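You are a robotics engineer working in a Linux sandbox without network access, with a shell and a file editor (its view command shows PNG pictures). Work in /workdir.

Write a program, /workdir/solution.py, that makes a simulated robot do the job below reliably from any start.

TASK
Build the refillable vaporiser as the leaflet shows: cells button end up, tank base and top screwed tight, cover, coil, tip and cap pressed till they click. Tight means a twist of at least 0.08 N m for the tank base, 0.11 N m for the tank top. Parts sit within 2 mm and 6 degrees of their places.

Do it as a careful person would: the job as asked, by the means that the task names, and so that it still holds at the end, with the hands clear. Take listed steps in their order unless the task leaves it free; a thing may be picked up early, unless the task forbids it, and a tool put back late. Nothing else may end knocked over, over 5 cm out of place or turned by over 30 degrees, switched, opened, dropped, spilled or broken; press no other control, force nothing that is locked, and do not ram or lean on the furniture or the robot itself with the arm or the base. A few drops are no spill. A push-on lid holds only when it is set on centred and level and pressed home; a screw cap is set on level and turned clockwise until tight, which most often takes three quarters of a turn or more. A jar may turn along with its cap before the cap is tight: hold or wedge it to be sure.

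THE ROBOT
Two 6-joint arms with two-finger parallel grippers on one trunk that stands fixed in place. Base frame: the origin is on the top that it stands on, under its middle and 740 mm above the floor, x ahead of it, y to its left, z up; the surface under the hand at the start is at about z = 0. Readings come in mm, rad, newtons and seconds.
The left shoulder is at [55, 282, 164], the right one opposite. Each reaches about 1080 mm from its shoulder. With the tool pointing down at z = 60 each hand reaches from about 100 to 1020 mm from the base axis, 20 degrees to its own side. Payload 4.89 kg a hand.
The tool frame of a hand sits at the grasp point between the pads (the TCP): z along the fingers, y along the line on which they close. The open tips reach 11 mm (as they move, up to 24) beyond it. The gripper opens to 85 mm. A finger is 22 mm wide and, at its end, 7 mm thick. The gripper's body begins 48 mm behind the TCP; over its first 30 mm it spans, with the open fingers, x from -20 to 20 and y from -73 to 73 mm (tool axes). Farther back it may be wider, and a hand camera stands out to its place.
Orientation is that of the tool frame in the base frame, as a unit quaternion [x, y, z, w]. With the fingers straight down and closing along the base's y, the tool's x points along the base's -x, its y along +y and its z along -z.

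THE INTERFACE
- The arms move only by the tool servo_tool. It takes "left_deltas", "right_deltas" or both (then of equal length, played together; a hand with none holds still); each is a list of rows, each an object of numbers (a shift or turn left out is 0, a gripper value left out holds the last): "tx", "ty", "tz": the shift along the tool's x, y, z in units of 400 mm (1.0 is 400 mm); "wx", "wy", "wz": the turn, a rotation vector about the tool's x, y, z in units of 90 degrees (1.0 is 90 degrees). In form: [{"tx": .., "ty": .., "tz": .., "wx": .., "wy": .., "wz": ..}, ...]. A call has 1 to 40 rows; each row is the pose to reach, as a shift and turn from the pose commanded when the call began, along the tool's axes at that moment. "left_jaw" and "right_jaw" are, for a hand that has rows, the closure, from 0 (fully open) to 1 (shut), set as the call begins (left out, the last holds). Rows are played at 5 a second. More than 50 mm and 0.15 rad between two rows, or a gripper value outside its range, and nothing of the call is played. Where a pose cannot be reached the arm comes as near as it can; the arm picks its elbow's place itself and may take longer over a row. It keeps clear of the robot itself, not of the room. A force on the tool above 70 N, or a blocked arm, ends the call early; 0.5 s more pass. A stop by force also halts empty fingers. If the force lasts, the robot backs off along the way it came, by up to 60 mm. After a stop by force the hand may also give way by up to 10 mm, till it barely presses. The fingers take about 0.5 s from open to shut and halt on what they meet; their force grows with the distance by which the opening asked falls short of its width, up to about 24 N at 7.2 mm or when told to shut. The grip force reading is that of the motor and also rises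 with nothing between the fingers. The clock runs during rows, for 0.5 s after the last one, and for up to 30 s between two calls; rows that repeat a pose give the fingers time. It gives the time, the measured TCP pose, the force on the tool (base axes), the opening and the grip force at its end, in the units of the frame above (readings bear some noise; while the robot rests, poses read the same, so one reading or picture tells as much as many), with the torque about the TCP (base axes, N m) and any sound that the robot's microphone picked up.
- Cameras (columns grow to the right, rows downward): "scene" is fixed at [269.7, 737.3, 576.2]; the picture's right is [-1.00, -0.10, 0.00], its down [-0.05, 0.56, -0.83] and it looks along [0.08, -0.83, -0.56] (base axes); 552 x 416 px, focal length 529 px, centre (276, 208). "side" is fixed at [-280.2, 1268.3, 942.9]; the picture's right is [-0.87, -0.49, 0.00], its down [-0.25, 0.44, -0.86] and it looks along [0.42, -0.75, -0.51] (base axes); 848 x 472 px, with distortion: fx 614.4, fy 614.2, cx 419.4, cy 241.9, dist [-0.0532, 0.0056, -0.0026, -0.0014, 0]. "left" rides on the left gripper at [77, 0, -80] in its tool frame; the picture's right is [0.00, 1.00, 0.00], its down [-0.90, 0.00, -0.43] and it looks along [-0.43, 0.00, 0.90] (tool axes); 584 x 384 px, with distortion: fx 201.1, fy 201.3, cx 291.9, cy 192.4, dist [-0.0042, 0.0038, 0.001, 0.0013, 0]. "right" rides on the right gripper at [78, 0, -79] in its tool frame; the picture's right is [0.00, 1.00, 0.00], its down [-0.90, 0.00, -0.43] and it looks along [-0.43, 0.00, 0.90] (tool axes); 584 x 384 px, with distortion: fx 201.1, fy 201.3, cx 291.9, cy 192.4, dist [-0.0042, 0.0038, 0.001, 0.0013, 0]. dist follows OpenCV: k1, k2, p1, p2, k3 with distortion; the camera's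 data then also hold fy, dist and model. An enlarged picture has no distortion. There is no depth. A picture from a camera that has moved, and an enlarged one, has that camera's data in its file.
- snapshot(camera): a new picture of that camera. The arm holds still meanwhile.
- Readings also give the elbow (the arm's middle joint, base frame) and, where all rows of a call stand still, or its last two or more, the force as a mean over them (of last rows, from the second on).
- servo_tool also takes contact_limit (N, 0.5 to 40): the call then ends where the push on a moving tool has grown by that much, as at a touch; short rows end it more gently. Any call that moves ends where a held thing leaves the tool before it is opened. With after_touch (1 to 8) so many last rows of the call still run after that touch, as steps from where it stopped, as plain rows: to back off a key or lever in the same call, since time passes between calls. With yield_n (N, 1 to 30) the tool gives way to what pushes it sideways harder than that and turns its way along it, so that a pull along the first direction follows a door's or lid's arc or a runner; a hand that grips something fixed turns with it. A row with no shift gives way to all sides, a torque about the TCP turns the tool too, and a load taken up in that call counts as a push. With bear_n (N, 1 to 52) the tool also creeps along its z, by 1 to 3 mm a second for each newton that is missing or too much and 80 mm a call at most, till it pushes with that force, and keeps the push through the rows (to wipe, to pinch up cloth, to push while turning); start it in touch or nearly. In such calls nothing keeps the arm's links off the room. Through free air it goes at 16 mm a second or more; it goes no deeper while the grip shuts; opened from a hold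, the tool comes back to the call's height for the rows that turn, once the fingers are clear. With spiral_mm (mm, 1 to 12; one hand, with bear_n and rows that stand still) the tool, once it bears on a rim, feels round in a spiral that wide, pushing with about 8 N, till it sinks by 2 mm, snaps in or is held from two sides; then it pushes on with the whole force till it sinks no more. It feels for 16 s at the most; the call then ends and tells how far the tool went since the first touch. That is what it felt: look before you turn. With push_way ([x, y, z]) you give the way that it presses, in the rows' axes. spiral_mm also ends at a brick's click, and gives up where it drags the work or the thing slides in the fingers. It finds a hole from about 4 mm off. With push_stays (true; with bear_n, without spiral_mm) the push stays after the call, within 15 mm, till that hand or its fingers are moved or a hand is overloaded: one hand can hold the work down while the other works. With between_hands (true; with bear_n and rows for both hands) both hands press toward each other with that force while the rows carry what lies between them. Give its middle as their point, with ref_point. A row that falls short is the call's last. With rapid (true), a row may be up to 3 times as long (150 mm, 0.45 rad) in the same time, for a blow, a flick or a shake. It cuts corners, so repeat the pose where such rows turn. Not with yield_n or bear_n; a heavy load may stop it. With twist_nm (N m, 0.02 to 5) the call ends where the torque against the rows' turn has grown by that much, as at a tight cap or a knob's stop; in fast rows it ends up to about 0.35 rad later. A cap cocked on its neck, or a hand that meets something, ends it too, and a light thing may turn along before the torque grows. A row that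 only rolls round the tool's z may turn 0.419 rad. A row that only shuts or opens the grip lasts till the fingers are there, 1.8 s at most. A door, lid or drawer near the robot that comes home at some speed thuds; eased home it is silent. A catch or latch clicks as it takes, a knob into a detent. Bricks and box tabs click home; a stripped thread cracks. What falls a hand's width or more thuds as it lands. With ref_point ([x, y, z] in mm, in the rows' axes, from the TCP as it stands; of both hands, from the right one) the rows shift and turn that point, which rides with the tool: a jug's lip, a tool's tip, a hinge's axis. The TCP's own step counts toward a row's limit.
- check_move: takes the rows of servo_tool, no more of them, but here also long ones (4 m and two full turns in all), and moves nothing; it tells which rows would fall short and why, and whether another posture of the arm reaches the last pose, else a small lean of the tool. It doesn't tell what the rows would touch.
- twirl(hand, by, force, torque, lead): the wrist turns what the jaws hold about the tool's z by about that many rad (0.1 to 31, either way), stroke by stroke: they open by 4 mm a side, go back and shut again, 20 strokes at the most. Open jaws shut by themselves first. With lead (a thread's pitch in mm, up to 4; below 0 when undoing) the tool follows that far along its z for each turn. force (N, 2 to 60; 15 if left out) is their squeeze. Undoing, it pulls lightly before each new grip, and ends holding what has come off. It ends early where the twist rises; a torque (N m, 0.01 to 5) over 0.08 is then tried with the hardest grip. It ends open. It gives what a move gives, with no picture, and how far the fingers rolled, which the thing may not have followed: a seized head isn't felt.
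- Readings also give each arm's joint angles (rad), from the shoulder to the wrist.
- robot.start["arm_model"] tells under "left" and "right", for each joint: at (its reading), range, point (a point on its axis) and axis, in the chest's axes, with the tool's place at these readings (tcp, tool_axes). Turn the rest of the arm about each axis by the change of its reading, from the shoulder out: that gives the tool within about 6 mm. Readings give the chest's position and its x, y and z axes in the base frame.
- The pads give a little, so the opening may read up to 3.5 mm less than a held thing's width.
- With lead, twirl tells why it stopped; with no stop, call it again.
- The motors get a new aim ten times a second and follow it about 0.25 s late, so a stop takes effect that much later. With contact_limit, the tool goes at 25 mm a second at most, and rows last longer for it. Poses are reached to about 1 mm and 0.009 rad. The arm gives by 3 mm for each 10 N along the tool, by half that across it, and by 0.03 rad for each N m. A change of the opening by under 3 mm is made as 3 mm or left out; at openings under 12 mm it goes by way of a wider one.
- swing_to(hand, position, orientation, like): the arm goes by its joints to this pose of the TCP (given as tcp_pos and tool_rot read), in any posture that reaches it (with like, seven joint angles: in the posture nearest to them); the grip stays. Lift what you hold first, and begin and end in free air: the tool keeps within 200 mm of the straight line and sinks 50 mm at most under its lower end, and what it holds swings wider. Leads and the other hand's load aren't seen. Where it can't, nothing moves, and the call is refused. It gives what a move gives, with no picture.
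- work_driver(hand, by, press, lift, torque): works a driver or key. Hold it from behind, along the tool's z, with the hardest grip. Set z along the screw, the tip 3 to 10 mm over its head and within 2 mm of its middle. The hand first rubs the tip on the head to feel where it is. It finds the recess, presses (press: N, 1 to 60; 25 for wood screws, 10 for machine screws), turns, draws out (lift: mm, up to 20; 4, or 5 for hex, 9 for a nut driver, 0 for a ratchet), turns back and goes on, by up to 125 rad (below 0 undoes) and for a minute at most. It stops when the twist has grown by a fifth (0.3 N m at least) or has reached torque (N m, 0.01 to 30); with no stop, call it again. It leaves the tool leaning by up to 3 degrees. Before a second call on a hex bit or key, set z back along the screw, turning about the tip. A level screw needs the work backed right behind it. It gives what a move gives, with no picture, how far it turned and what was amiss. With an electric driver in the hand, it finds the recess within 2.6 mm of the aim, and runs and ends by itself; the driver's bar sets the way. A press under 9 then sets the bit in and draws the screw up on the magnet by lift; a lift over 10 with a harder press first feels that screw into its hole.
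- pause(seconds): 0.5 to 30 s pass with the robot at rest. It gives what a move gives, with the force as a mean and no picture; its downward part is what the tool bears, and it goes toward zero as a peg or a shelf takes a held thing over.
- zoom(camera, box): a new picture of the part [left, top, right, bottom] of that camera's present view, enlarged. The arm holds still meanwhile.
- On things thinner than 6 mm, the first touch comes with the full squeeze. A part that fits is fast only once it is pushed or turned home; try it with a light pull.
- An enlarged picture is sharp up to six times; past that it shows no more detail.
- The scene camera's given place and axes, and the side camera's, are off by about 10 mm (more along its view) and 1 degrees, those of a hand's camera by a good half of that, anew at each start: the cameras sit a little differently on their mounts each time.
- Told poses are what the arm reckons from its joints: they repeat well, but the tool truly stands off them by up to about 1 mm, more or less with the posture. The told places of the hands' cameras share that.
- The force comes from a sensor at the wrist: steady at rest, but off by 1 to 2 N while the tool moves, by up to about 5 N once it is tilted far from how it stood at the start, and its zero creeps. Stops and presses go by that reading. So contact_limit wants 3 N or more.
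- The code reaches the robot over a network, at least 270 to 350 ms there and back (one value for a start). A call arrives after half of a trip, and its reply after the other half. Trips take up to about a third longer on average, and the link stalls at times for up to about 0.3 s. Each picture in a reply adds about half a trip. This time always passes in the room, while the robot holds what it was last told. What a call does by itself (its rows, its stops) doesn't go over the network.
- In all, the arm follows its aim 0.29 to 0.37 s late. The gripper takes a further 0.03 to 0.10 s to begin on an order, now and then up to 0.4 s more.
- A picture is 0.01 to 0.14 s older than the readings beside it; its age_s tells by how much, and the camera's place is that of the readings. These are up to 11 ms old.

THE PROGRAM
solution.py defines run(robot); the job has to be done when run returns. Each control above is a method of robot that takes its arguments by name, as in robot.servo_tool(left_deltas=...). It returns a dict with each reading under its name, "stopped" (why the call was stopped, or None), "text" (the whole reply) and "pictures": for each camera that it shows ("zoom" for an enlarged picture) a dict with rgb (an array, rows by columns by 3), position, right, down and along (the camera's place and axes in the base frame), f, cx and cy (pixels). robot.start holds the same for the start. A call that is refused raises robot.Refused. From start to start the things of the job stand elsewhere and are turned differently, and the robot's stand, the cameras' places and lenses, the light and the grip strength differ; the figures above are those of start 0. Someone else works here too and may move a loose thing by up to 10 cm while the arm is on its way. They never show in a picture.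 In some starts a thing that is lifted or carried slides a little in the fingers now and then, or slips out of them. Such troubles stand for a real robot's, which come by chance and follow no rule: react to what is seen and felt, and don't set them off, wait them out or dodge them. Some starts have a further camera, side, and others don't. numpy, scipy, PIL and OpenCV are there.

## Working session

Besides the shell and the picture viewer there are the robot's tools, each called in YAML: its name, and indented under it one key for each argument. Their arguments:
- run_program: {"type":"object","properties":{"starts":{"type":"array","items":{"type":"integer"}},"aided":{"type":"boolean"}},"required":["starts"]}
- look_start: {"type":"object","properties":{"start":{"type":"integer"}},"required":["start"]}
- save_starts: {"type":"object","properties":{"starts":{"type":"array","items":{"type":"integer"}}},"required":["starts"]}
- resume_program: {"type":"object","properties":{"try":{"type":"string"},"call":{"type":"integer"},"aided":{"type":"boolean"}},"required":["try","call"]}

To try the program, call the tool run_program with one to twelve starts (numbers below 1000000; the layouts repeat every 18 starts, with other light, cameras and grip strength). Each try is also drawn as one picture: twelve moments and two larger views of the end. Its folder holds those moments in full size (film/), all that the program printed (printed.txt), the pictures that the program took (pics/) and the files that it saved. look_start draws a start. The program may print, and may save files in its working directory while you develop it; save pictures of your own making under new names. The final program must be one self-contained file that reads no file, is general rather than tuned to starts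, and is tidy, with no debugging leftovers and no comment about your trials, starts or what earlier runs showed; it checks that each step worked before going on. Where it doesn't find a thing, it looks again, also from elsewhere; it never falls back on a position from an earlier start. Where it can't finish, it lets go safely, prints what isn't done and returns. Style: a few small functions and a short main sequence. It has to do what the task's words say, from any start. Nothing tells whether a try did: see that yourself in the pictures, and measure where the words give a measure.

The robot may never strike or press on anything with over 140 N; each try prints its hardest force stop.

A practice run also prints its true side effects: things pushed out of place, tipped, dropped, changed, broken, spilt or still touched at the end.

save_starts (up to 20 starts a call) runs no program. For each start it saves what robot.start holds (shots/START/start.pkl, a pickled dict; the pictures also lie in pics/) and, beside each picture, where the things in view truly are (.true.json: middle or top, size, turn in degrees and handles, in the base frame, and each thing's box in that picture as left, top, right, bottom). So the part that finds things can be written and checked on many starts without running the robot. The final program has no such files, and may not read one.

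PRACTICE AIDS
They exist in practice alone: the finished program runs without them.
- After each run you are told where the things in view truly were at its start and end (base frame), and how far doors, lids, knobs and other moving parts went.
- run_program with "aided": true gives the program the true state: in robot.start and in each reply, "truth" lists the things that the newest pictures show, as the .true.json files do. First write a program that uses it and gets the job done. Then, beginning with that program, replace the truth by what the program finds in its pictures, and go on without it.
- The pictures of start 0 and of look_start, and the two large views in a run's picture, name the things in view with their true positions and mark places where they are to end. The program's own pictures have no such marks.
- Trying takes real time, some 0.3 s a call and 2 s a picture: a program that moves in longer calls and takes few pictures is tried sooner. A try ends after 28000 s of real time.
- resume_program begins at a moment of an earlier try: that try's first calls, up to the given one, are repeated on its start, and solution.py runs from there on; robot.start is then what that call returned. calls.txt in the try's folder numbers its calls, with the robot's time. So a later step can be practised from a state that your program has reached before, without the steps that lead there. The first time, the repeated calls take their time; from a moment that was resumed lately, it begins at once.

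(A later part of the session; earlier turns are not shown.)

```bash
cd /workdir; cat src/50_motion.py src/60_planning.py
```

```text
# -------------------------------------------------------------------- motion

GIVE = 0.3      # mm by which the arm gives along the tool for each newton
BOARD_SLOPE = 0.51
PARKED = vec(1.6, -0.05, 0.6, 3.1, np.pi / 2, 0)      # stretched upward, out of the other arm's way
ASIDE = vec(0, -0.35, 1.0, 0.65, np.pi / 2, 0)
MOST_STEPS = 30


class Bench:
    """What the arms have to keep clear of."""

    def __init__(self, parts):
        self.front_edge, self.back_wall, self.right_wall = -60.0, 630.0, -530.0
        self.rows = np.arange(-800.0, 1000.0, 4.0)
        self.board_edge = np.full(len(self.rows), 380.0)     # for each row, where a leaning leaflet begins
        self.clutter = np.zeros((0, 3))
        self.level = 80.0       # till the bench is charted, anything may stand this high anywhere
        self.parts = parts      # the body, and the parts that are still loose
        self.tint = None        # of the bench top in the hand's pictures
        self.surveys = 0
        self.in_doubt = False   # whether all of this should be looked at anew
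        self.tree = None

    def rebuild(self, without=()):
        clouds = [carry(part.place, part.skin) for part in self.parts if part.place is not None and part not in without]
        self.tree = cKDTree(np.vstack([self.clutter, vec(0, 0, 0)] + clouds))

    def admit(self, spheres):
        """Moves the walls back to where they leave room for spheres that are known to be free."""
        x, y, _, r = spheres.T
        self.back_wall, self.right_wall = max(self.back_wall, (x + r).max() + 4), min(self.right_wall, (y - r).min() - 4)

    def holds(self, spots):
        x, y = spots[..., 0], spots[..., 1]
        back = np.minimum(self.back_wall, np.interp(y, self.rows, self.board_edge))
        return (x > self.front_edge) & (x < back - 6) & (y > self.right_wall)

    def gap(self, spheres):
        """For each row of spheres, the least gap to the room and to the things on the bench, up to 40 mm."""
        x, y, z, r = np.moveaxis(spheres, -1, 0)
        gap = np.minimum(y - self.right_wall, self.back_wall - x)
        edge = ndimage.minimum_filter1d(self.board_edge, 3)
        for aside in (0, -15, 15, -40, 40, -70, 70):
            ahead = np.interp(y + aside, self.rows, edge) - x
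            board = np.maximum(0.89 * ahead + 0.45 * z, z - 270)
            gap = np.minimum(gap, np.hypot(np.maximum(board, 0), aside) + np.minimum(board, 0) * (aside == 0))
        low = z - r < 220
        gap[low] = np.minimum(gap[low], self.tree.query(spheres[low][:, :3], distance_upper_bound=120)[0])
        return np.minimum((gap - r).min(-1), 40)


class Hand:
    """An arm with its gripper and camera."""

    def __init__(self, robot, name, bench):
        self.robot, self.name, self.bench, self.side = robot, name, bench, 1 if name == "left" else -1
        self.mount, self.other = NOMINAL_MOUNT, None
        self.grasp = None                   # how it holds a part, while it does
        self.clicked = self.tuned = False
        self.wariness = 0                   # further room that it leaves to the robot, once a move was cut short for that
        self.bumps = 0
        self.lens = robot.start["pictures"][name]
        self.read(robot.start)
        self.aim = self.tool                # the pose last commanded, from which rows count

    def read(self, reply):
        self.tool = pose(reply[self.name + "_tcp_pos"], Rotation.from_quat(reply[self.name + "_tool_rot"]).as_matrix())
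        self.force, self.torque = (vec(*reply[self.name + key]) for key in ("_contact_force", "_torque"))
        self.opening, self.grip_force = reply[self.name + "_gripper_width"], reply[self.name + "_gripper_force"]
        self.joints = joints_for(self.tool, self.side, limited=False)
        self.clicked |= bool(re.search("heard.*(snap|click)", reply["text"]))
        self.wariness += 6 * ("would meet" in reply["text"])

    def rows(self, poses):
        steps = [inv(self.aim) @ T for T in poses]
        return [dict(zip(("tx", "ty", "tz", "wx", "wy", "wz"),
                         np.r_[S[:3, 3] / 400, rotation_vector(S[:3, :3]) / (np.pi / 2)].tolist())) for S in steps]

    def servo(self, poses, opening=None, **options):
        """Plays the poses, one a row. Returns the last reply."""
        if opening is not None:
            options[self.name + "_jaw"] = float(np.clip(1 - opening / 85, 0, 1))
        for first in range(0, len(poses), 40):
            batch = poses[first:first + 40]
            reply = self.robot.servo_tool(**{self.name + "_deltas": self.rows(batch)}, **options)
            self.read(reply)
            off = norm(self.tool[:3, 3] - batch[-1][:3, 3])
            if reply["stopped"] or off > 4.5 and "bear_n" not in options:
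                self.aim = self.tool
                break
            if "bear_n" in options:
                push = np.clip(self.force[2], 0, options["bear_n"])
                self.aim = self.tool @ pose((min(push / 3, 1) + GIVE * push) * Z)
                break
            self.aim = between(batch[-1], self.tool, off / 3.5 + 1e-9)[0] if off < 2.5 else self.tool
        return reply

    def line(self, goal, step=30, **options):
        return self.servo(between(self.aim, goal, step) + [goal], **options)

    def rise(self, height):
        self.line(shifted(self.tool, height * Z), 15)

    def relax(self):
        self.line(self.tool)

    def roll(self, angle, step, **options):
        """Turns about the axis of what it holds, else about its own; clockwise from above where the angle is positive."""
        count = int(abs(angle) / step) + 1
        turns = [angle * min(k / count, 1) for k in range(1, count + 3)]
        pivot, axis = (0 * Z, Z) if self.grasp is None else (self.grasp.hold[:3, 3], -self.grasp.hold[:3, 2])
        return self.servo([self.aim @ turned(np.eye(4), by * axis, pivot) for by in turns], **options)

    def jaws(self, opening):
        return self.servo([self.aim] * 2, opening)

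    def pause(self, seconds=0.5):
        self.read(self.robot.pause(seconds=seconds))

    def zoom(self, corner, share):
        """An enlarged picture of a share of the camera's view, from a corner given in shares too."""
        box = np.r_[corner, corner + share] * np.tile(np.shape(self.lens["rgb"])[1::-1], 2)
        return View(self.robot.zoom(camera=self.name, box=box.tolist())["pictures"]["zoom"], self)

    def picture(self, points, margin):
        """An enlarged picture that holds the points, with a margin."""
        seen = carry(inv(self.tool @ self.mount), points)
        pixels = np.vstack([self.lens["f"] * (seen[:, :2] + side * margin) / np.maximum(seen[:, 2:], 1) for side in (-1, 1)])
        shares = (pixels + (self.lens["cx"], self.lens["cy"])) / np.shape(self.lens["rgb"])[1::-1]
        share = np.clip(np.ptp(shares, axis=0).max(), 1 / 6, 1)
        return self.zoom(np.clip((shares.min(0) + shares.max(0) - share) / 2, 0, 1 - share), share)

    def spheres(self):
        arm, tools = arm_spheres(self.joints, self.side)
        hand = np.vstack([hand_spheres(self.opening), pad_spheres(self.opening)])
        return np.hstack([arm, spheres_at(tools, hand)])[0]

    def gaps(self, joints, opening, load=None, touching=False):
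        """For rows of joint angles, the least gap to anything. Pads and load may be touching the bench top."""
        arm, tools = arm_spheres(joints, self.side)
        hand, tips = spheres_at(tools, hand_spheres(opening)), pad_spheres(opening)
        if load is not None:
            tips = np.vstack([tips, np.c_[load, np.full(len(load), 2.0)]])
        tips = spheres_at(tools, tips)
        moving = np.hstack([arm[:, 4:] + (0, 0, 0, 4), hand])
        everything = np.hstack([moving, tips])
        lowest = moving if touching else everything
        others = np.vstack([STAND + (0, 0, 0, 6), self.other.spheres() + (0, 0, 0, 20)])
        to_robot = np.min([gap_between(np.hstack([arm[:, 1:3], moving, tips[:, ::7]]), others),
                           gap_between(np.hstack([arm[:, 22:], hand, tips[:, ::7]]), arm[:, :10]) - 24,
                           gap_between(arm[:, 4:11], POLE) - 36, gap_between(hand[:, :1], arm[:, 14:25])], 0)
        to_top = (lowest[..., 2] - lowest[..., 3]).min(1) + 5 - self.bench.level
        return np.min([self.bench.gap(everything), to_top, to_robot - self.wariness], 0)

    def room(self, poses, opening, load=None):
        """The least gap at each of the tool's poses; far below zero where the arm doesn't reach."""
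        joints = [joints_for(T, self.side) for T in poses]
        reached = np.array([j is not None for j in joints])
        gaps = np.full(len(poses), -999.0)
        if reached.any():
            gaps[reached] = self.gaps(vec(*[j for j in joints if j is not None]), opening, load, touching=True)
        return gaps

    def load(self):
        return np.zeros((0, 3)) if self.grasp is None else self.grasp.part.outposts(self.grasp.hold)

    def route(self, goal, opening):
        """Joint angles that lead to the goal through free air, or None."""
        def gaps(way):
            return self.gaps(way, opening, self.load())

        def lifted(joints, height):
            tool = arm_spheres(joints, self.side)[1][0]
            low = carry(tool, np.vstack([pad_spheres(opening)[:, :3], self.load()]))[:, 2].min()
            higher = joints_for(shifted(tool, max(height - low, 0) * Z), self.side)
            return joints if higher is None else higher

        def rated(stops):
            stops = [self.joints, *stops, goal]
            way = np.vstack([np.linspace(a, b, int(abs(b - a).max() / 0.025) + 2)[1:] for a, b in zip(stops, stops[1:])])
            gain = 0.4 * np.arange(len(way))
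            needed = np.minimum(np.clip(min(first, last), 3, 12), np.minimum(first + gain, last + gain[::-1])) - 1.5
            if (gaps(way[::6]) < needed[::6]).any() or ((found := gaps(way)) < needed).any():
                return np.inf, way
            return len(way) + np.maximum(25 - found, 0).sum(), way
        first, last = gaps(vec(self.joints, goal))
        near = norm((arm_spheres(goal, self.side)[1][0] - self.tool)[:2, 3]) < 115
        headroom = max(95, self.bench.parts[0].height + 15)
        chance = np.random.default_rng(self.bumps)
        plain = [[]] * int(near) + [[lifted(self.joints, z), lifted(goal, z)] for z in headroom + vec(0, 40, 90, 160)]
        detours = ([lifted(self.joints, z), np.clip((self.joints + goal) / 2 + chance.normal(0, .4, 6), JOINT_LOW, JOINT_HIGH),
                    lifted(goal, z)] for z in chance.uniform(headroom, 330, 300))
        for ways in (plain, itertools.islice(detours, 30), detours)[self.bumps > 0:] if last >= -4 else ():
            cost, way = min(map(rated, ways), key=lambda pair: pair[0])
            if cost < np.inf:
                return way
        return None

    def swing(self, joints, opening=None):
        """Goes through free air to the joint angles, setting the jaws on the way."""
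        self.bench.rebuild()
        way = None if joints is None else self.route(joints, max(self.opening, opening or 0))
        if way is None:
            raise Setback(f"the {self.name} arm finds no free way")
        dense, poses = arm_spheres(way, self.side)[1], [self.aim]
        for k, (T, after) in enumerate(zip(dense, dense[1:])):
            step = inv(poses[-1]) @ after
            longest = 25 if k < 4 or k > len(dense) - 6 else 43
            if norm(step[:3, 3]) > longest or norm(rotation_vector(step[:3, :3])) > 0.13:
                poses += between(poses[-1], T, 45, 0.14)
        reply = self.servo(poses[1:] + between(poses[-1], dense[-1], 45, 0.14) + [dense[-1]], opening)
        self.bumps = self.bumps + 1 if "force" in str(reply["stopped"]) else 0
        if reply["stopped"] or norm(self.tool[:3, 3] - dense[-1][:3, 3]) > 6:
            raise Setback(f"the {self.name} arm fell short: {reply['stopped'] or 'it keeps clear of the robot'}")

    def may_go(self, first, last, opening):
        """Whether there is a free way to the first pose, and the robot lets the arm take it and go straight on to the last."""
        if (way := self.route(joints_for(first, self.side), opening)) is None:
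            return False
        poses = [*arm_spheres(way[::-(len(way) // 30 + 1)][::-1], self.side)[1], *between(first, last, 15)]
        return "short" not in self.robot.check_move(**{self.name + "_deltas": self.rows(poses[-40:])})["text"]

    def travel(self, goal, opening=None):
        self.swing(joints_for(goal, self.side), opening)

    def viewpoint(self, point, axes, distance, slant=0.0):
        """The tool's pose for a look at a point, along a line that slants from the tool's z toward the fingers."""
        return pose(point - axes @ (self.mount[:3, 3] + distance * turn(-slant * Y) @ Z), axes)


# ------------------------------------------------------------------ planning

PITCHES = vec(-70, -55, -40, -20, 0, 20, 35) * DEG
LEEWAY = 12         # by how much the jaws open wider than a part


@dataclass
class Grasp:
    """A way to take a part."""
    part: Part
    tool: np.ndarray            # the tool's pose where it takes the part
    width: float
    pitch: float = 0            # of the tool, where it sets the part down
    gain: float = 0             # by how much the part stands more upright then
    for_building: bool = False
    hold: np.ndarray = None     # the part's pose in the tool's frame
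    bias: np.ndarray = None     # from the hold as the camera makes it out to the true one

    def __post_init__(self):
        self.hold = inv(self.tool) @ self.part.place
        self.opening = self.width + LEEWAY


def raised_over(T, opening, height):
    """The tool's pose, drawn back and raised till the pads clear a height."""
    T = shifted(T, -40 * T[:3, 2] * (1, 1, 0))
    return shifted(T, max(height + 18 - carry(T, pad_spheres(opening)[:, :3])[:, 2].min(), 20) * Z)


def room_to_descend(hand, poses, opening, height, load=None):
    """For each of the tool's poses, the least gap on the way down to it from over a height."""
    ways = [(T, (T + (above := raised_over(T, opening, height))) / 2, above) for T in poses]
    return hand.room([T for way in ways for T in way], opening, load).reshape(-1, 3).min(1)


def handiness(hand, poses, gaps):
    """Rates poses by their room, and a little by how near they are to the arm's posture."""
    moves = [abs(joints_for(T, hand.side, limited=False) - hand.joints).max() for T in poses]
    return np.minimum(gaps, 18) + 0.1 * gaps - vec(*moves)


def upright_grasp(hand, part, least):
    """The best way to take a part as it is built in, or None."""
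    poses = [part.place @ pose(part.gripped_at(), heading(yaw)) for yaw in circle(24 if part.round else 2)]
    poses = [T for T in poses if T[2, 2] < -.9 and abs(T[2, 1]) < .1]
    if poses:
        gaps = room_to_descend(hand, poses, part.width + LEEWAY, part.top())
        if gaps.max() >= least:
            best = poses[np.argmax(handiness(hand, poses, gaps) - 99 * (gaps < least))]
            return Grasp(part, best, part.width, for_building=True)
    return None


def sides(part):
    """The headings and widths at which the jaws can close on a part as it rests."""
    axes, widths = part.place[:3, :3].T, np.ptp(part.skin, axis=0)
    faces = [(yaw_of(axes[k]) + np.pi / 2 + half, widths[k]) for k in range(2 * part.round, 3) for half in circle(2)
             if abs(axes[k, 2]) < .1 and widths[k] < 70]
    flanks = circle(16) if abs(axes[2, 2]) > .99 else yaw_of(axes[2]) + circle(2)
    return faces + [(yaw, widths[0]) for yaw in flanks if part.round]


def firmest_hold(part, width, taken, left):
    """The pose in the fingers at which the pads cover most of a part's girth, and yet stay off the bench
    where it is taken and where it is left. These two are the tool's axes there."""
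    axes, tip = taken.T @ part.place[:3, :3], fingertip(width)
    girth = part.girth() @ axes.T
    places = vec(*itertools.product(range(-30, 31), [0], range(-35, 35))) + tip * Z - axes @ part.middle
    points = places[:, None] + girth
    covered = ramp(np.minimum(10.5 - abs(points[..., 0]), tip - points[..., 2]), 0, 2.5) * (points[..., 2] > tip - 25)
    corners = vec((-8, 0, tip - 4), (8, 0, tip - 4))
    heights = np.min([(corners @ R[2]).min() - 3 - places @ R[2] - (part.skin @ (R[2] @ axes)).min() for R in (taken, left)], 0)
    lever = norm(places + axes @ part.middle - (tip - 6) * Z, axis=1)
    firmness = np.minimum(covered.sum(1), 14) + 0.5 * np.minimum(heights, 3) - 0.1 * lever - 99 * (heights < .8)
    hold = pose(places[firmness.argmax()], axes)
    free = gap_between(hand_spheres(width)[:4], np.c_[part.outposts(hold), np.zeros(40)]) > 0
    return hold if free and heights[firmness.argmax()] >= .8 and covered[firmness.argmax()].sum() > .3 * min(len(girth), 12) else None


def shifting_grasps(hand, part, least, skew=0.0):
    """Ways to take a part and set it down as upright as can be, best first. Jaws that come askew turn it as they shut."""
    options = []
    for (yaw, width), pitch in itertools.product(sides(part), PITCHES):
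        ahead, aside, up = turn(-yaw * Z) @ part.place[:3, 2]
        lean = np.arctan2(ahead, up) if abs(aside) < .5 else 2.0
        goals = {lean} if abs(aside) > .5 or skew else {lean, 0} if abs(lean) < 2.5 else {lean, np.pi / 2, -np.pi / 2}
        for goal in goals:
            last = pitch + (lean - goal + np.pi) % (2 * np.pi) - np.pi
            if PITCHES[0] - .02 < last < PITCHES[-1] + .02:
                options.append((yaw, width, pitch, last, abs(lean) - abs(goal)))
    found = []
    for yaw, width, pitch, last, gain in options:
        if (hold := firmest_hold(part, width, heading(yaw, pitch), heading(yaw, last))) is not None:
            T = turned(part.place @ inv(hold), skew * Z, carry(part.place, part.middle))
            if (gap := room_to_descend(hand, [T], width + LEEWAY, part.top())[0]) >= least:
                found.append((min(gap, 12) + 30 * gain - 6 * max(abs(pitch), abs(last)), Grasp(part, T, width, last, gain)))
    return [grasp for _, grasp in sorted(found, key=lambda pair: -pair[0])]


def free_spots(bench, part):
    """Places in the middle of the bench with room round them, best first."""
    spots, body = grid(20), bench.parts[0]
    room = np.minimum(bench.tree.query(spots + 5 * Z)[0], distance_to([body], spots) - 40 * (part is not body))
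    handy = (bench.holds(spots + 90 * X) & (spots[..., 0] > 130) & (abs(spots[..., 1] - 20) < 290)
             & (norm(spots, axis=2) > 190) & (norm(spots - SHOULDER * (1, -1, 0), axis=2) > 320))
    merit = np.minimum(room, 75 + part.size) - 0.08 * norm(spots - (300, 60, 0), axis=2) - 999 * ~handy
    merit += 15 * (merit == ndimage.maximum_filter(merit, 3))
    return spots.reshape(-1, 3)[np.argsort(-merit, None)[:40]]


def leads_on(hand, part, place, least):
    """Whether the work could go on with the part at this place."""
    if part is hand.bench.parts[0]:
        return workable(hand, place, least)
    moved = copy.copy(part)
    moved.place = place
    if place[2, 2] > .9:
        return upright_grasp(hand, moved, least) is not None
    return any(grasp.gain > .3 for grasp in shifting_grasps(hand, moved, least))


def landing(hand, grasp):
    """The tool's pose in which to set a part down on a free spot, or None."""
    part, hold = grasp.part, grasp.hold
    for least, spot in itertools.product((10, 4), free_spots(hand.bench, part)):
        poses = [part.resting(spot, heading(yaw, grasp.pitch) @ hold[:3, :3]) @ inv(hold) for yaw in circle(16)]
        gaps = room_to_descend(hand, poses, grasp.opening, 2 * part.size, part.outposts(hold))
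        for k in np.argsort(-handiness(hand, poses, gaps)):
            if gaps[k] >= least and leads_on(hand, part, poses[k] @ hold, least):
                return poses[k]
    return None


def choose_grasp(hand, part, checked=True):
    """The way to take a part: for building it in if there is room, else for shifting it first."""
    def within_reach(grasp):
        hand.bench.rebuild()
        verdict = not checked or hand.may_go(raised_over(grasp.tool, grasp.opening, part.top()), grasp.tool, grasp.opening)
        hand.bench.rebuild([part])
        return verdict
    hand.bench.rebuild([part])
    for least, skew in ((4, 0), (1, 0), (-3, 0), (-3, .28), (-3, -.28)):
        if part is not hand.bench.parts[0] and (grasp := upright_grasp(hand, part, least)) and within_reach(grasp):
            return grasp
        for grasp in shifting_grasps(hand, part, least, skew)[:12]:
            if within_reach(grasp) and landing(hand, grasp) is not None:
                return grasp
    part.place = None
    raise Setback(f"there is no way to take the {part.name}")


def seat_poses(body_place, part, yaws):
    return [body_place @ pose(part.seat + part.gripped_at(), heading(yaw)) for yaw in yaws]


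def seat_room(hand, poses):
    """For poses of the tool at a seat, the least gap there and where the camera looks down on that seat."""
    lookouts = [hand.viewpoint(T[:3, 3], T[:3, :3], LOOKING_DISTANCE) for T in poses]
    return np.minimum(hand.room(poses, 45), hand.room(lookouts, 45))


def free_roll(hand, T):
    """The range of turns about its own z, from this pose, through which the tool is free."""
    turns = np.arange(-60, 61) * 0.1
    joints = joints_for(T, hand.side, limited=False) - hand.side * turns[:, None] * np.eye(6)[5]
    blocked = turns[(abs(joints[:, 5]) > JOINT_HIGH[5] - .1) | (hand.gaps(joints, 45, touching=True) < 6)]
    return blocked[blocked < 0].max(initial=-6) + .1, blocked[blocked > 0].min(initial=6) - .1


def workable(hand, body_place, least):
    """Whether the hand can build all the remaining parts into a body that stands there."""
    for part in hand.bench.parts[1:]:
        poses = seat_poses(body_place, part, circle(part.headings))
        free = [T for T, gap in zip(poses, seat_room(hand, poses)) if gap >= least]
        if not any(not part.twist or np.ptp(free_roll(hand, T)) > 2 for T in free):
            return False
    return True


def seat_pose(hand, body, part):
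    """The tool's best pose for bringing a part to its seat; for a screw, at the start of a long free turn."""
    hand.bench.rebuild([body, part])
    poses = seat_poses(body.place, part, circle(part.headings))
    gaps = seat_room(hand, poses)
    merit = handiness(hand, poses, gaps)
    for k in np.flatnonzero((gaps > 6) & (part.twist > 0)):
        merit[k] += 8 * min(free_roll(hand, poses[k])[1], 4)
    return poses[merit.argmax()]


def lookouts(hand, point, wanted_yaw):
    """Two poses from which to measure what lies at a point: as straight from above as there is room for, and from aslant."""
    ways = vec(*itertools.product(wanted_yaw + circle(24), vec(0, -25, 20, -45, 35) * DEG, (0, .25, .5)))
    poses = [hand.viewpoint(point, heading(yaw, pitch), LOOKING_DISTANCE, slant) for yaw, pitch, slant in ways]
    rays = unit(vec(*[(T @ hand.mount)[:3, 3] for T in poses]) - point)
    sightlines = np.dstack([point + rays[:, None] * np.linspace(45, 180, 8)[:, None], np.full((len(rays), 8), 8.0)])
    unseen = np.minimum(hand.bench.gap(sightlines), gap_between(sightlines, np.vstack([STAND, hand.other.spheres()]))) < 0
    gaps = hand.room(poses, LOOKING_OPENING)
    merit = np.minimum(gaps, 14) - 999 * (gaps < 4) - 60 * unseen - 10 * abs(ways[:, 1])
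    first = np.argmax(merit - 60 * np.arccos(rays[:, 2]) + 4 * np.cos(ways[:, 0] - wanted_yaw))
    apart = np.arccos(np.clip(rays @ rays[first], -1, 1))
    second = np.argmax(merit - 60 * abs(apart - .5) - 20 * np.arccos(rays[:, 2]) + 6 * np.cos(ways[:, 0] - ways[first, 0]))
    if gaps[first] < 4:
        raise Setback(f"the {hand.name} hand finds no place to look from")
    return poses[first], poses[second]
```

```bash
cd /workdir; cat src/70_looking.py src/80_skills.py src/90_main.py
```

```text
# ------------------------------------------------------------- looking about

STATIONS = [(330, 370, -60, -10), (400, 240, -90, 0), (260, 150, -90, -20), (200, -10, 0, -20), (350, -210, 50, -20),
            (400, -220, -175, 0), (310, -70, -175, -20)]        # x, y, yaw and pitch of the tool over the bench
SEARCH_ORDER = ("body", "first cell", "second cell", "seal ring", "air ring", "dust cap", "coil", "drip tip", "cover",
                "tank top", "tank base", "tube")                # the most striking first


def survey(hand):
    """Pictures of the whole bench, each time from a little elsewhere."""
    chance, views = np.random.default_rng(hand.bench.surveys), []
    for x, y, yaw, pitch in STATIONS + chance.uniform(-1, 1, (len(STATIONS), 4)) * (35, 35, 25, 0) * (hand.bench.surveys > 0):
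        try:
            hand.travel(pose((x, y, 250), heading(yaw * DEG, pitch * DEG)), 85)
        except Setback:
            continue
        views += [hand.zoom(vec(*corner), .5) for corner in itertools.product((0, .5), repeat=2)]
    hand.bench.surveys += 1
    if len(views) < 12:
        raise Setback("too little of the bench can be seen")
    return views


def tune_camera(hand, views, ring):
    """Calibrates the hand's camera on a ring, which it looks at from all round."""
    hand.bench.tint = table_tint(views)
    chart_room(hand.bench, views)
    spots = likely_spots(hand.bench, views, ring, ring.colour)[:4]
    if not len(spots):
        raise Setback(f"the {ring.name} is not to be seen")
    spot = max(spots, key=lambda spot: sum(identify([view], ring, [spot], 20)[0][1] for view in views))
    spot, chosen, close = carry(calibrate(hand, views, ring, spot)[0], ring.middle), [], []
    for pitch, slant, distance in ((0, 0, LOOKING_DISTANCE), (0, .5, LOOKING_DISTANCE), (0, 0, 320), (.35, .45, 230)):
        poses = [hand.viewpoint(spot, heading(yaw, pitch), distance, slant) for yaw in circle(18)]
        free = [T for T, gap in zip(poses, hand.room(poses, 85)) if gap > 15]
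        chosen += free[len(chosen) // 3::len(free) // 3 + 1][:3]
    for T in sorted(chosen, key=lambda T: joints_for(T, hand.side)[5]):
        hand.travel(T)
        close.append(hand.picture(spot[None], 50))
    if calibrate(hand, views + close, ring, spot)[1] < 7:
        raise Setback("the pictures don't agree on how the camera sits")
    hand.tuned = True
    return close


def find_parts(hand):
    """Looks the whole bench over for the body and the loose parts, and charts everything else."""
    bench = hand.bench
    loose = sorted((part for part in bench.parts if not part.laid), key=lambda part: SEARCH_ORDER.index(part.name))
    bench.level = max(80, bench.parts[0].height + 10)
    views = survey(hand)
    close = [] if hand.tuned else tune_camera(hand, views, next(part for part in loose if part.colour == "orange"))
    chart_room(bench, views)
    for part in bench.parts:
        part.place = None
    for part in loose:
        signs = {"red": 3, "dark": 3} if part is bench.parts[0] else {part.colour: 16}
        spots = np.vstack([likely_spots(bench, views, part, colour)[:count] for colour, count in signs.items()])
        T, rating = identify(views, part, spots, 8 + part.size / 2)[0]
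        part.place = T if rating > .06 else None
    chart_clutter(bench, views + close)
    bench.level, bench.in_doubt, bench.parts[0].measured = 0, False, False


def measure(views, part, point):
    """The pose of a part that close views show near a point, or None."""
    found = [(0.015, None)]
    for T, rating in identify(views, part, [point], 13)[:5]:
        if rating > .05:
            free_turn = .1 * (not part.round or T[2, 2] ** 2 < .99)
            fitted, borne = fit(views, part, T, vec(3, 3, 1.5, 0, 0, free_turn))
            found.append((borne ** 2 * rating, shifted(fitted, (T - fitted)[2, 3] * Z)))
    return max(found, key=lambda pair: pair[0])[1]


def inspect(hand, part, yaw):
    """Measures from close by where a part is and how it rests."""
    hand.bench.rebuild([part])
    point, views = carry(part.place, part.middle), []
    for T in lookouts(hand, carry(part.place, part.middle * (1 + (part.height > 70))), yaw):
        hand.travel(T, LOOKING_OPENING)
        views.append(hand.picture(point[None], part.size + 14))
    part.place = measure(views, part, point)
    if part.place is None:
        part.mistaken.append(point)
        raise Setback(f"the {part.name} is not where it was seen")


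def still_there(hand, part):
    """Whether a new picture shows a part where it was measured: by its edges alone, or by a search round about."""
    view = hand.picture(part.outposts(part.place), 12)
    is_body = part is hand.bench.parts[0]
    T, borne = fit([view], part, part.place, vec(2, 2, 0, 0, 0, 0), view.camera)
    if borne < .42:
        T, rating = search([view], part, part.place, 8, by_colour=not is_body, axes=view.camera[:3, :2].T)
        if rating < (.35 if is_body else .05):
            return False
    return norm((T - part.place)[:3, 3]) < 3


def sight_seat(hand, body, part):
    """Measures the body's top from over a part's seat. Returns the tool's pose at that seat."""
    seat = seat_pose(hand, body, part)
    top = carry(body.place, vec(*part.seat[:2], body.height))
    hand.travel(hand.viewpoint(top, seat[:3, :3], LOOKING_DISTANCE), None if hand.grasp else LOOKING_OPENING)
    view = hand.picture(carry(body.place, vec((-30, 0, 70), (STACK, 0, body.height))), 25)
    T = search([view], body, body.place, 5, .06, by_colour=False)[0]
    T = fit([view], body, T, vec(3, 3, 0, 0, 0, .05), lowest=55)[0]
    T, borne = fit([view], body, T, vec(2, 2, 0, 0, 0, .002), lowest=body.height - 22)
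    if borne < .45:
        body.place = None
        raise Setback("the body is not where it was")
    seat, body.place = T @ inv(body.place) @ seat, T
    return seat


def sight_hold(hand, part, hold):
    """How a part near the given pose in the tool's frame seems to sit there. It can only have sunk and swung."""
    T, hinge, pivot = hand.tool @ hold, hand.tool[:3, 1], carry(inv(hold), (fingertip(hand.opening) - 6) * Z)
    view = hand.picture(part.outposts(T), 10)
    poses = np.array([shifted(turned(T, swing * hinge, carry(T, pivot)), -drop * Z)
                      for drop in np.arange(-2, 10, .5) for swing in np.linspace(-.15, .15, 9)])
    sunk = poses[Sight(view, part, T).rate_edges(poses, 1).argmax()]
    frame = pose(axes=turn((yaw_of(hinge) - np.pi / 2) * Z))
    near, far = (fit([view], part, guess, vec(.1, 1, 1.5, 0, .02, 0), frame, pivot=pivot) for guess in (T, sunk))
    return inv(hand.tool) @ (far[0] if far[1] > 1.25 * near[1] else near[0])


# ------------------------------------------------------------------ handling

def holding(hand, width):
    return hand.grip_force > .8 and width - 7 < hand.opening < width + 2.5


def take(hand, grasp):
    part = grasp.part
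    above = raised_over(grasp.tool, grasp.opening, part.top())
    hand.travel(above, grasp.opening)
    in_place = still_there(hand, part)
    if in_place:
        hand.line(grasp.tool, 6, contact_limit=5)
        in_place = still_there(hand, part)
    hold, part.place = inv(hand.tool) @ part.place, None
    if not in_place:
        raise Setback(f"the {part.name} has moved")
    if norm((hold - grasp.hold)[:3, 3]) > 3:
        raise Setback(f"the fingers met something on their way to the {part.name}")
    seeming = sight_hold(hand, part, hold)
    hand.jaws(grasp.width - part.squeeze)
    if not holding(hand, grasp.width):
        hand.jaws(grasp.opening)
        raise Setback(f"the fingers missed the {part.name}")
    grasp.bias = inv(seeming) @ hold
    grasp.hold = shifted(hold, (grasp.hold - hold)[1, 3] * Y)
    hand.grasp = grasp
    hand.line(above, 10)
    if not holding(hand, grasp.width):
        raise Setback(f"the {part.name} has slipped out")


def check_hold(hand):
    """Takes up how the held part has slid in the fingers, and returns by how much."""
    grasp = hand.grasp
    if not holding(hand, grasp.width):
        raise Setback(f"the {grasp.part.name} has slipped out")
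    hold = sight_hold(hand, grasp.part, grasp.hold @ inv(grasp.bias)) @ grasp.bias
    hold = shifted(hold, (grasp.hold - hold)[1, 3] * Y)
    slide = norm(grasp.part.outposts(hold) - grasp.part.outposts(grasp.hold), axis=1).max()
    if slide > 1.2:
        grasp.hold = hold
    return slide


def let_go(hand):
    hand.jaws(hand.grasp.opening)
    hand.grasp = None


def put_down(hand):
    """Sets the held part on a free spot of the bench."""
    grasp, part = hand.grasp, hand.grasp.part
    hand.bench.rebuild()
    if (goal := landing(hand, grasp)) is None:
        raise Setback(f"there is no room to set the {part.name} down")
    hand.travel(shifted(goal, 30 * Z))
    check_hold(hand)
    goal = shifted(goal, -part.outposts(goal @ grasp.hold)[:, 2].min() * Z)
    if not hand.line(shifted(goal, 7 * Z), 4, contact_limit=4)["stopped"]:
        hand.line(shifted(goal, -6 * Z), 1, contact_limit=3)
    T = hand.tool @ grasp.hold
    part.place = part.resting(carry(T, part.middle), T[:3, :3])
    let_go(hand)
    hand.line(raised_over(hand.tool, grasp.opening, part.top()), 10)


def slip_in(hand, part, goal, offsets):
    """Lowers the held part toward its seat, at one offset after the other till it enters."""
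    def excess():
        return hand.tool[2, 3] - goal[2, 3]
    for offset in offsets:
        aside = goal @ pose((*offset, 0))
        hand.line(shifted(aside, excess() * Z))
        if not hand.line(shifted(aside, -3.5 * Z), 2.5, contact_limit=4)["stopped"]:
            return False
        if excess() > 2:
            hand.servo([hand.aim] * 8, bear_n=6)
            hand.relax()
        if not holding(hand, part.width):
            return False
        if excess() < part.slack:
            return True
        hand.rise(3)
    return False


def lay(hand, body, part, seat):
    """Brings the held part onto its seat."""
    ring = [(np.cos(a), np.sin(a)) for a in circle(6)]
    headroom = (body.height - part.seat[2] + 14) * Z
    for offsets in (vec((0, 0), *ring) * 1.1, vec((0, 0), *ring)[:, ::-1] * 2):
        hand.travel(shifted(seat, headroom))
        if not still_there(hand, body):
            body.measured = False
            raise Setback("the body has moved")
        if check_hold(hand) > 4:
            raise Setback(f"the {part.name} has slid in the fingers")
        hold = hand.grasp.hold
        axes = seat[:3, :3] @ turn(np.cross(Z, hold[:3, 2]))
        hand.clicked = False
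        if slip_in(hand, part, pose(carry(body.place, part.seat) - axes @ hold[:3, 3], axes), offsets):
            part.laid = True
            return
        hand.line(shifted(seat, headroom), 10)
        seat = sight_seat(hand, body, part)
    raise Setback(f"the {part.name} doesn't go onto its seat")


def tamp(hand, body, part):
    """Presses a part home with the fingertips, till it clicks if it is one that does."""
    home = pose(carry(body.place, part.seat + (part.height + fingertip(part.tamp)) * Z), hand.aim[:3, :3])
    hand.line(shifted(home, (part.slack + 8) * Z), 15)
    hand.jaws(part.tamp)
    for aside in (0, 1.2, -1.2):
        hand.line(shifted(home, (part.slack + 6) * Z) @ pose(aside * Y))
        part.laid = bool(hand.line(shifted(home, -4 * Z) @ pose(aside * Y), 2, contact_limit=4)["stopped"])
        for force in ((12, 20, 30, 40, 50) if part.clicks else (7,)) * part.laid:
            hand.servo([hand.aim] * 8, bear_n=force)
            if hand.clicked:
                break
        hand.relax()
        is_home = hand.tool[2, 3] - home[2, 3] < 2 and (hand.clicked or not part.clicks)
        if is_home or not part.laid:
            break
        hand.rise(4)
    hand.rise(35)
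    if not (is_home and part.laid):
        raise Setback(f"the {part.name} is not {'home' if part.laid else 'on its seat'}")


def grip_again(hand, part):
    hand.jaws(part.width - part.squeeze)
    if not holding(hand, part.width):
        hand.jaws(part.width + LEEWAY)
        part.laid = False
        raise Setback(f"the {part.name} is not on its seat")


def tighten(hand, part):
    """Turns on in small steps, bearing down so that the body stays. Returns whether the twist was reached."""
    hand.pause()
    idle = hand.torque[2]
    grip_again(hand, part)
    for step in range(12):
        hand.roll(.07, .1, bear_n=13 + step)
        if tight := hand.torque[2] - idle > part.twist:
            break
    hand.relax()
    hand.jaws(part.width + LEEWAY)
    return tight


def screw(hand, body, part):
    """Screws a part down, stroke by stroke, and tightens it."""
    hand.bench.rebuild([body, part])
    for _ in range(18):
        back, ahead = free_roll(hand, hand.tool)
        if hand.grasp is None:
            hand.roll(back, .4)
            ahead -= back
            grip_again(hand, part)
        firm = hand.roll(ahead, .2 if hand.grasp is None else .14, bear_n=9, twist_nm=.07)["stopped"]
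        hand.relax()
        hand.jaws(part.width + LEEWAY)
        if hand.grasp is not None:
            hand.line(hand.tool @ hand.grasp.hold @ pose(part.gripped_at(), hand.grasp.hold[:3, :3].T))
            hand.grasp = None
        if firm:
            back, ahead = free_roll(hand, hand.tool)
            hand.roll(min(max(ahead - 1, back), 0), .4)
            if tighten(hand, part):
                break
    else:
        raise Setback(f"the {part.name} doesn't get tight")
    excess = hand.tool[2, 3] - (part.seat + part.gripped_at())[2]
    hand.line(raised_over(hand.tool, hand.opening, part.seat[2] + part.height), 10)
    if excess > 2:
        raise Setback(f"the {part.name} binds before it is down")


def fasten(hand, body, part):
    """Makes a part fast that lies on its seat, and counts it to the body from then on."""
    if hand.grasp is None:
        seat = sight_seat(hand, body, part)
        hand.travel(raised_over(seat, part.width + LEEWAY, part.seat[2] + part.height + part.slack), part.width + LEEWAY)
        if part.twist:
            hand.line(shifted(seat, Z), 4, contact_limit=4)
    elif not part.twist:
        let_go(hand)
    if part.twist:
        screw(hand, body, part)
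    else:
        tamp(hand, body, part)
    body.absorb(part)
    hand.bench.parts.remove(part)
    body.measured = not part.twist


# ------------------------------------------------------------- the sequence

def fetch(hand, part):
    """Takes a part. Returns whether it is held as it is built in; if not, it has been set down in a better way."""
    inspect(hand, part, yaw_of(-choose_grasp(hand, part, checked=False).tool[:3, 0]))
    grasp = choose_grasp(hand, part)
    take(hand, grasp)
    if not grasp.for_building:
        put_down(hand)
    return grasp.for_building


def make_room(hand):
    """Lifts both hands, and stretches the other arm upward."""
    for each in (hand, hand.other):
        each.line(shifted(each.tool, max(360 - each.tool[2, 3], 0) * Z))
    hand.bench.rebuild()
    hand.bench.admit(np.vstack([hand.spheres(), hand.other.spheres()]))
    if hand.other.route(PARKED, 85) is None:
        hand.swing(ASIDE)
    hand.other.swing(PARKED)


def advance(hand, body, part):
    """Takes the next step toward having a part built in."""
    hand.bench.rebuild([body])
    if abs(hand.other.joints - PARKED).max() > .3:
        make_room(hand)
    elif hand.bench.in_doubt or body.place is None or part.place is None and not part.laid:
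        find_parts(hand)
    elif not body.measured:
        inspect(hand, body, yaw_of(body.place[:3, 0]))
        body.measured = True
    elif part.laid:
        fasten(hand, body, part)
    elif not workable(hand, body.place, 0 if body.height > 77 else 4):
        body.measured = False
        fetch(hand, body)
    else:
        seat = sight_seat(hand, body, part)
        if fetch(hand, part):
            lay(hand, body, part, seat)
            fasten(hand, body, part)


def recover(hand):
    """Gets the hand empty and clear of the work."""
    if hand.grasp is not None and (hand.grasp.part.laid or not holding(hand, hand.grasp.width)):
        let_go(hand)
    if hand.tool[2, 3] < 220 and joints_for(shifted(hand.tool, 40 * Z), hand.side) is not None:
        hand.rise(40)
    if hand.grasp is not None:
        put_down(hand)


def build_in(hand, body, part):
    """Works at a part till it is in and fast. Returns whether it is."""
    hand.wariness, troubled, last_setback = 0, False, None
    for _ in range(MOST_STEPS):
        try:
            if troubled:
                recover(hand)
            troubled = False
            advance(hand, body, part)
        except (Setback, hand.robot.Refused) as setback:
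            print(f"Setback: {setback}")
            hand.bench.in_doubt |= str(setback) == last_setback
            troubled, last_setback = True, str(setback)
        if part not in hand.bench.parts:
            return True
    return False


def withdraw(hand):
    """Leaves the work; what the hand can't take anywhere else, it sets down on the spot."""
    try:
        recover(hand)
    except (Setback, hand.robot.Refused):
        if hand.grasp is not None:
            hand.line(shifted(hand.tool, -hand.tool[2, 3] * Z), 4, contact_limit=4)
            let_go(hand)
            hand.rise(60)


def run(robot):
    body, *parts = make_kit()
    bench = Bench([body, *parts])
    hand, other = Hand(robot, "left", bench), Hand(robot, "right", bench)
    hand.other, other.other = other, hand
    for part in parts:
        if not build_in(hand, body, part):
            break
    withdraw(hand)
    left = [part.name for part in parts if part in bench.parts]
    print("Not done: " + ", ".join(left) if left else "The vaporiser is built.")
```

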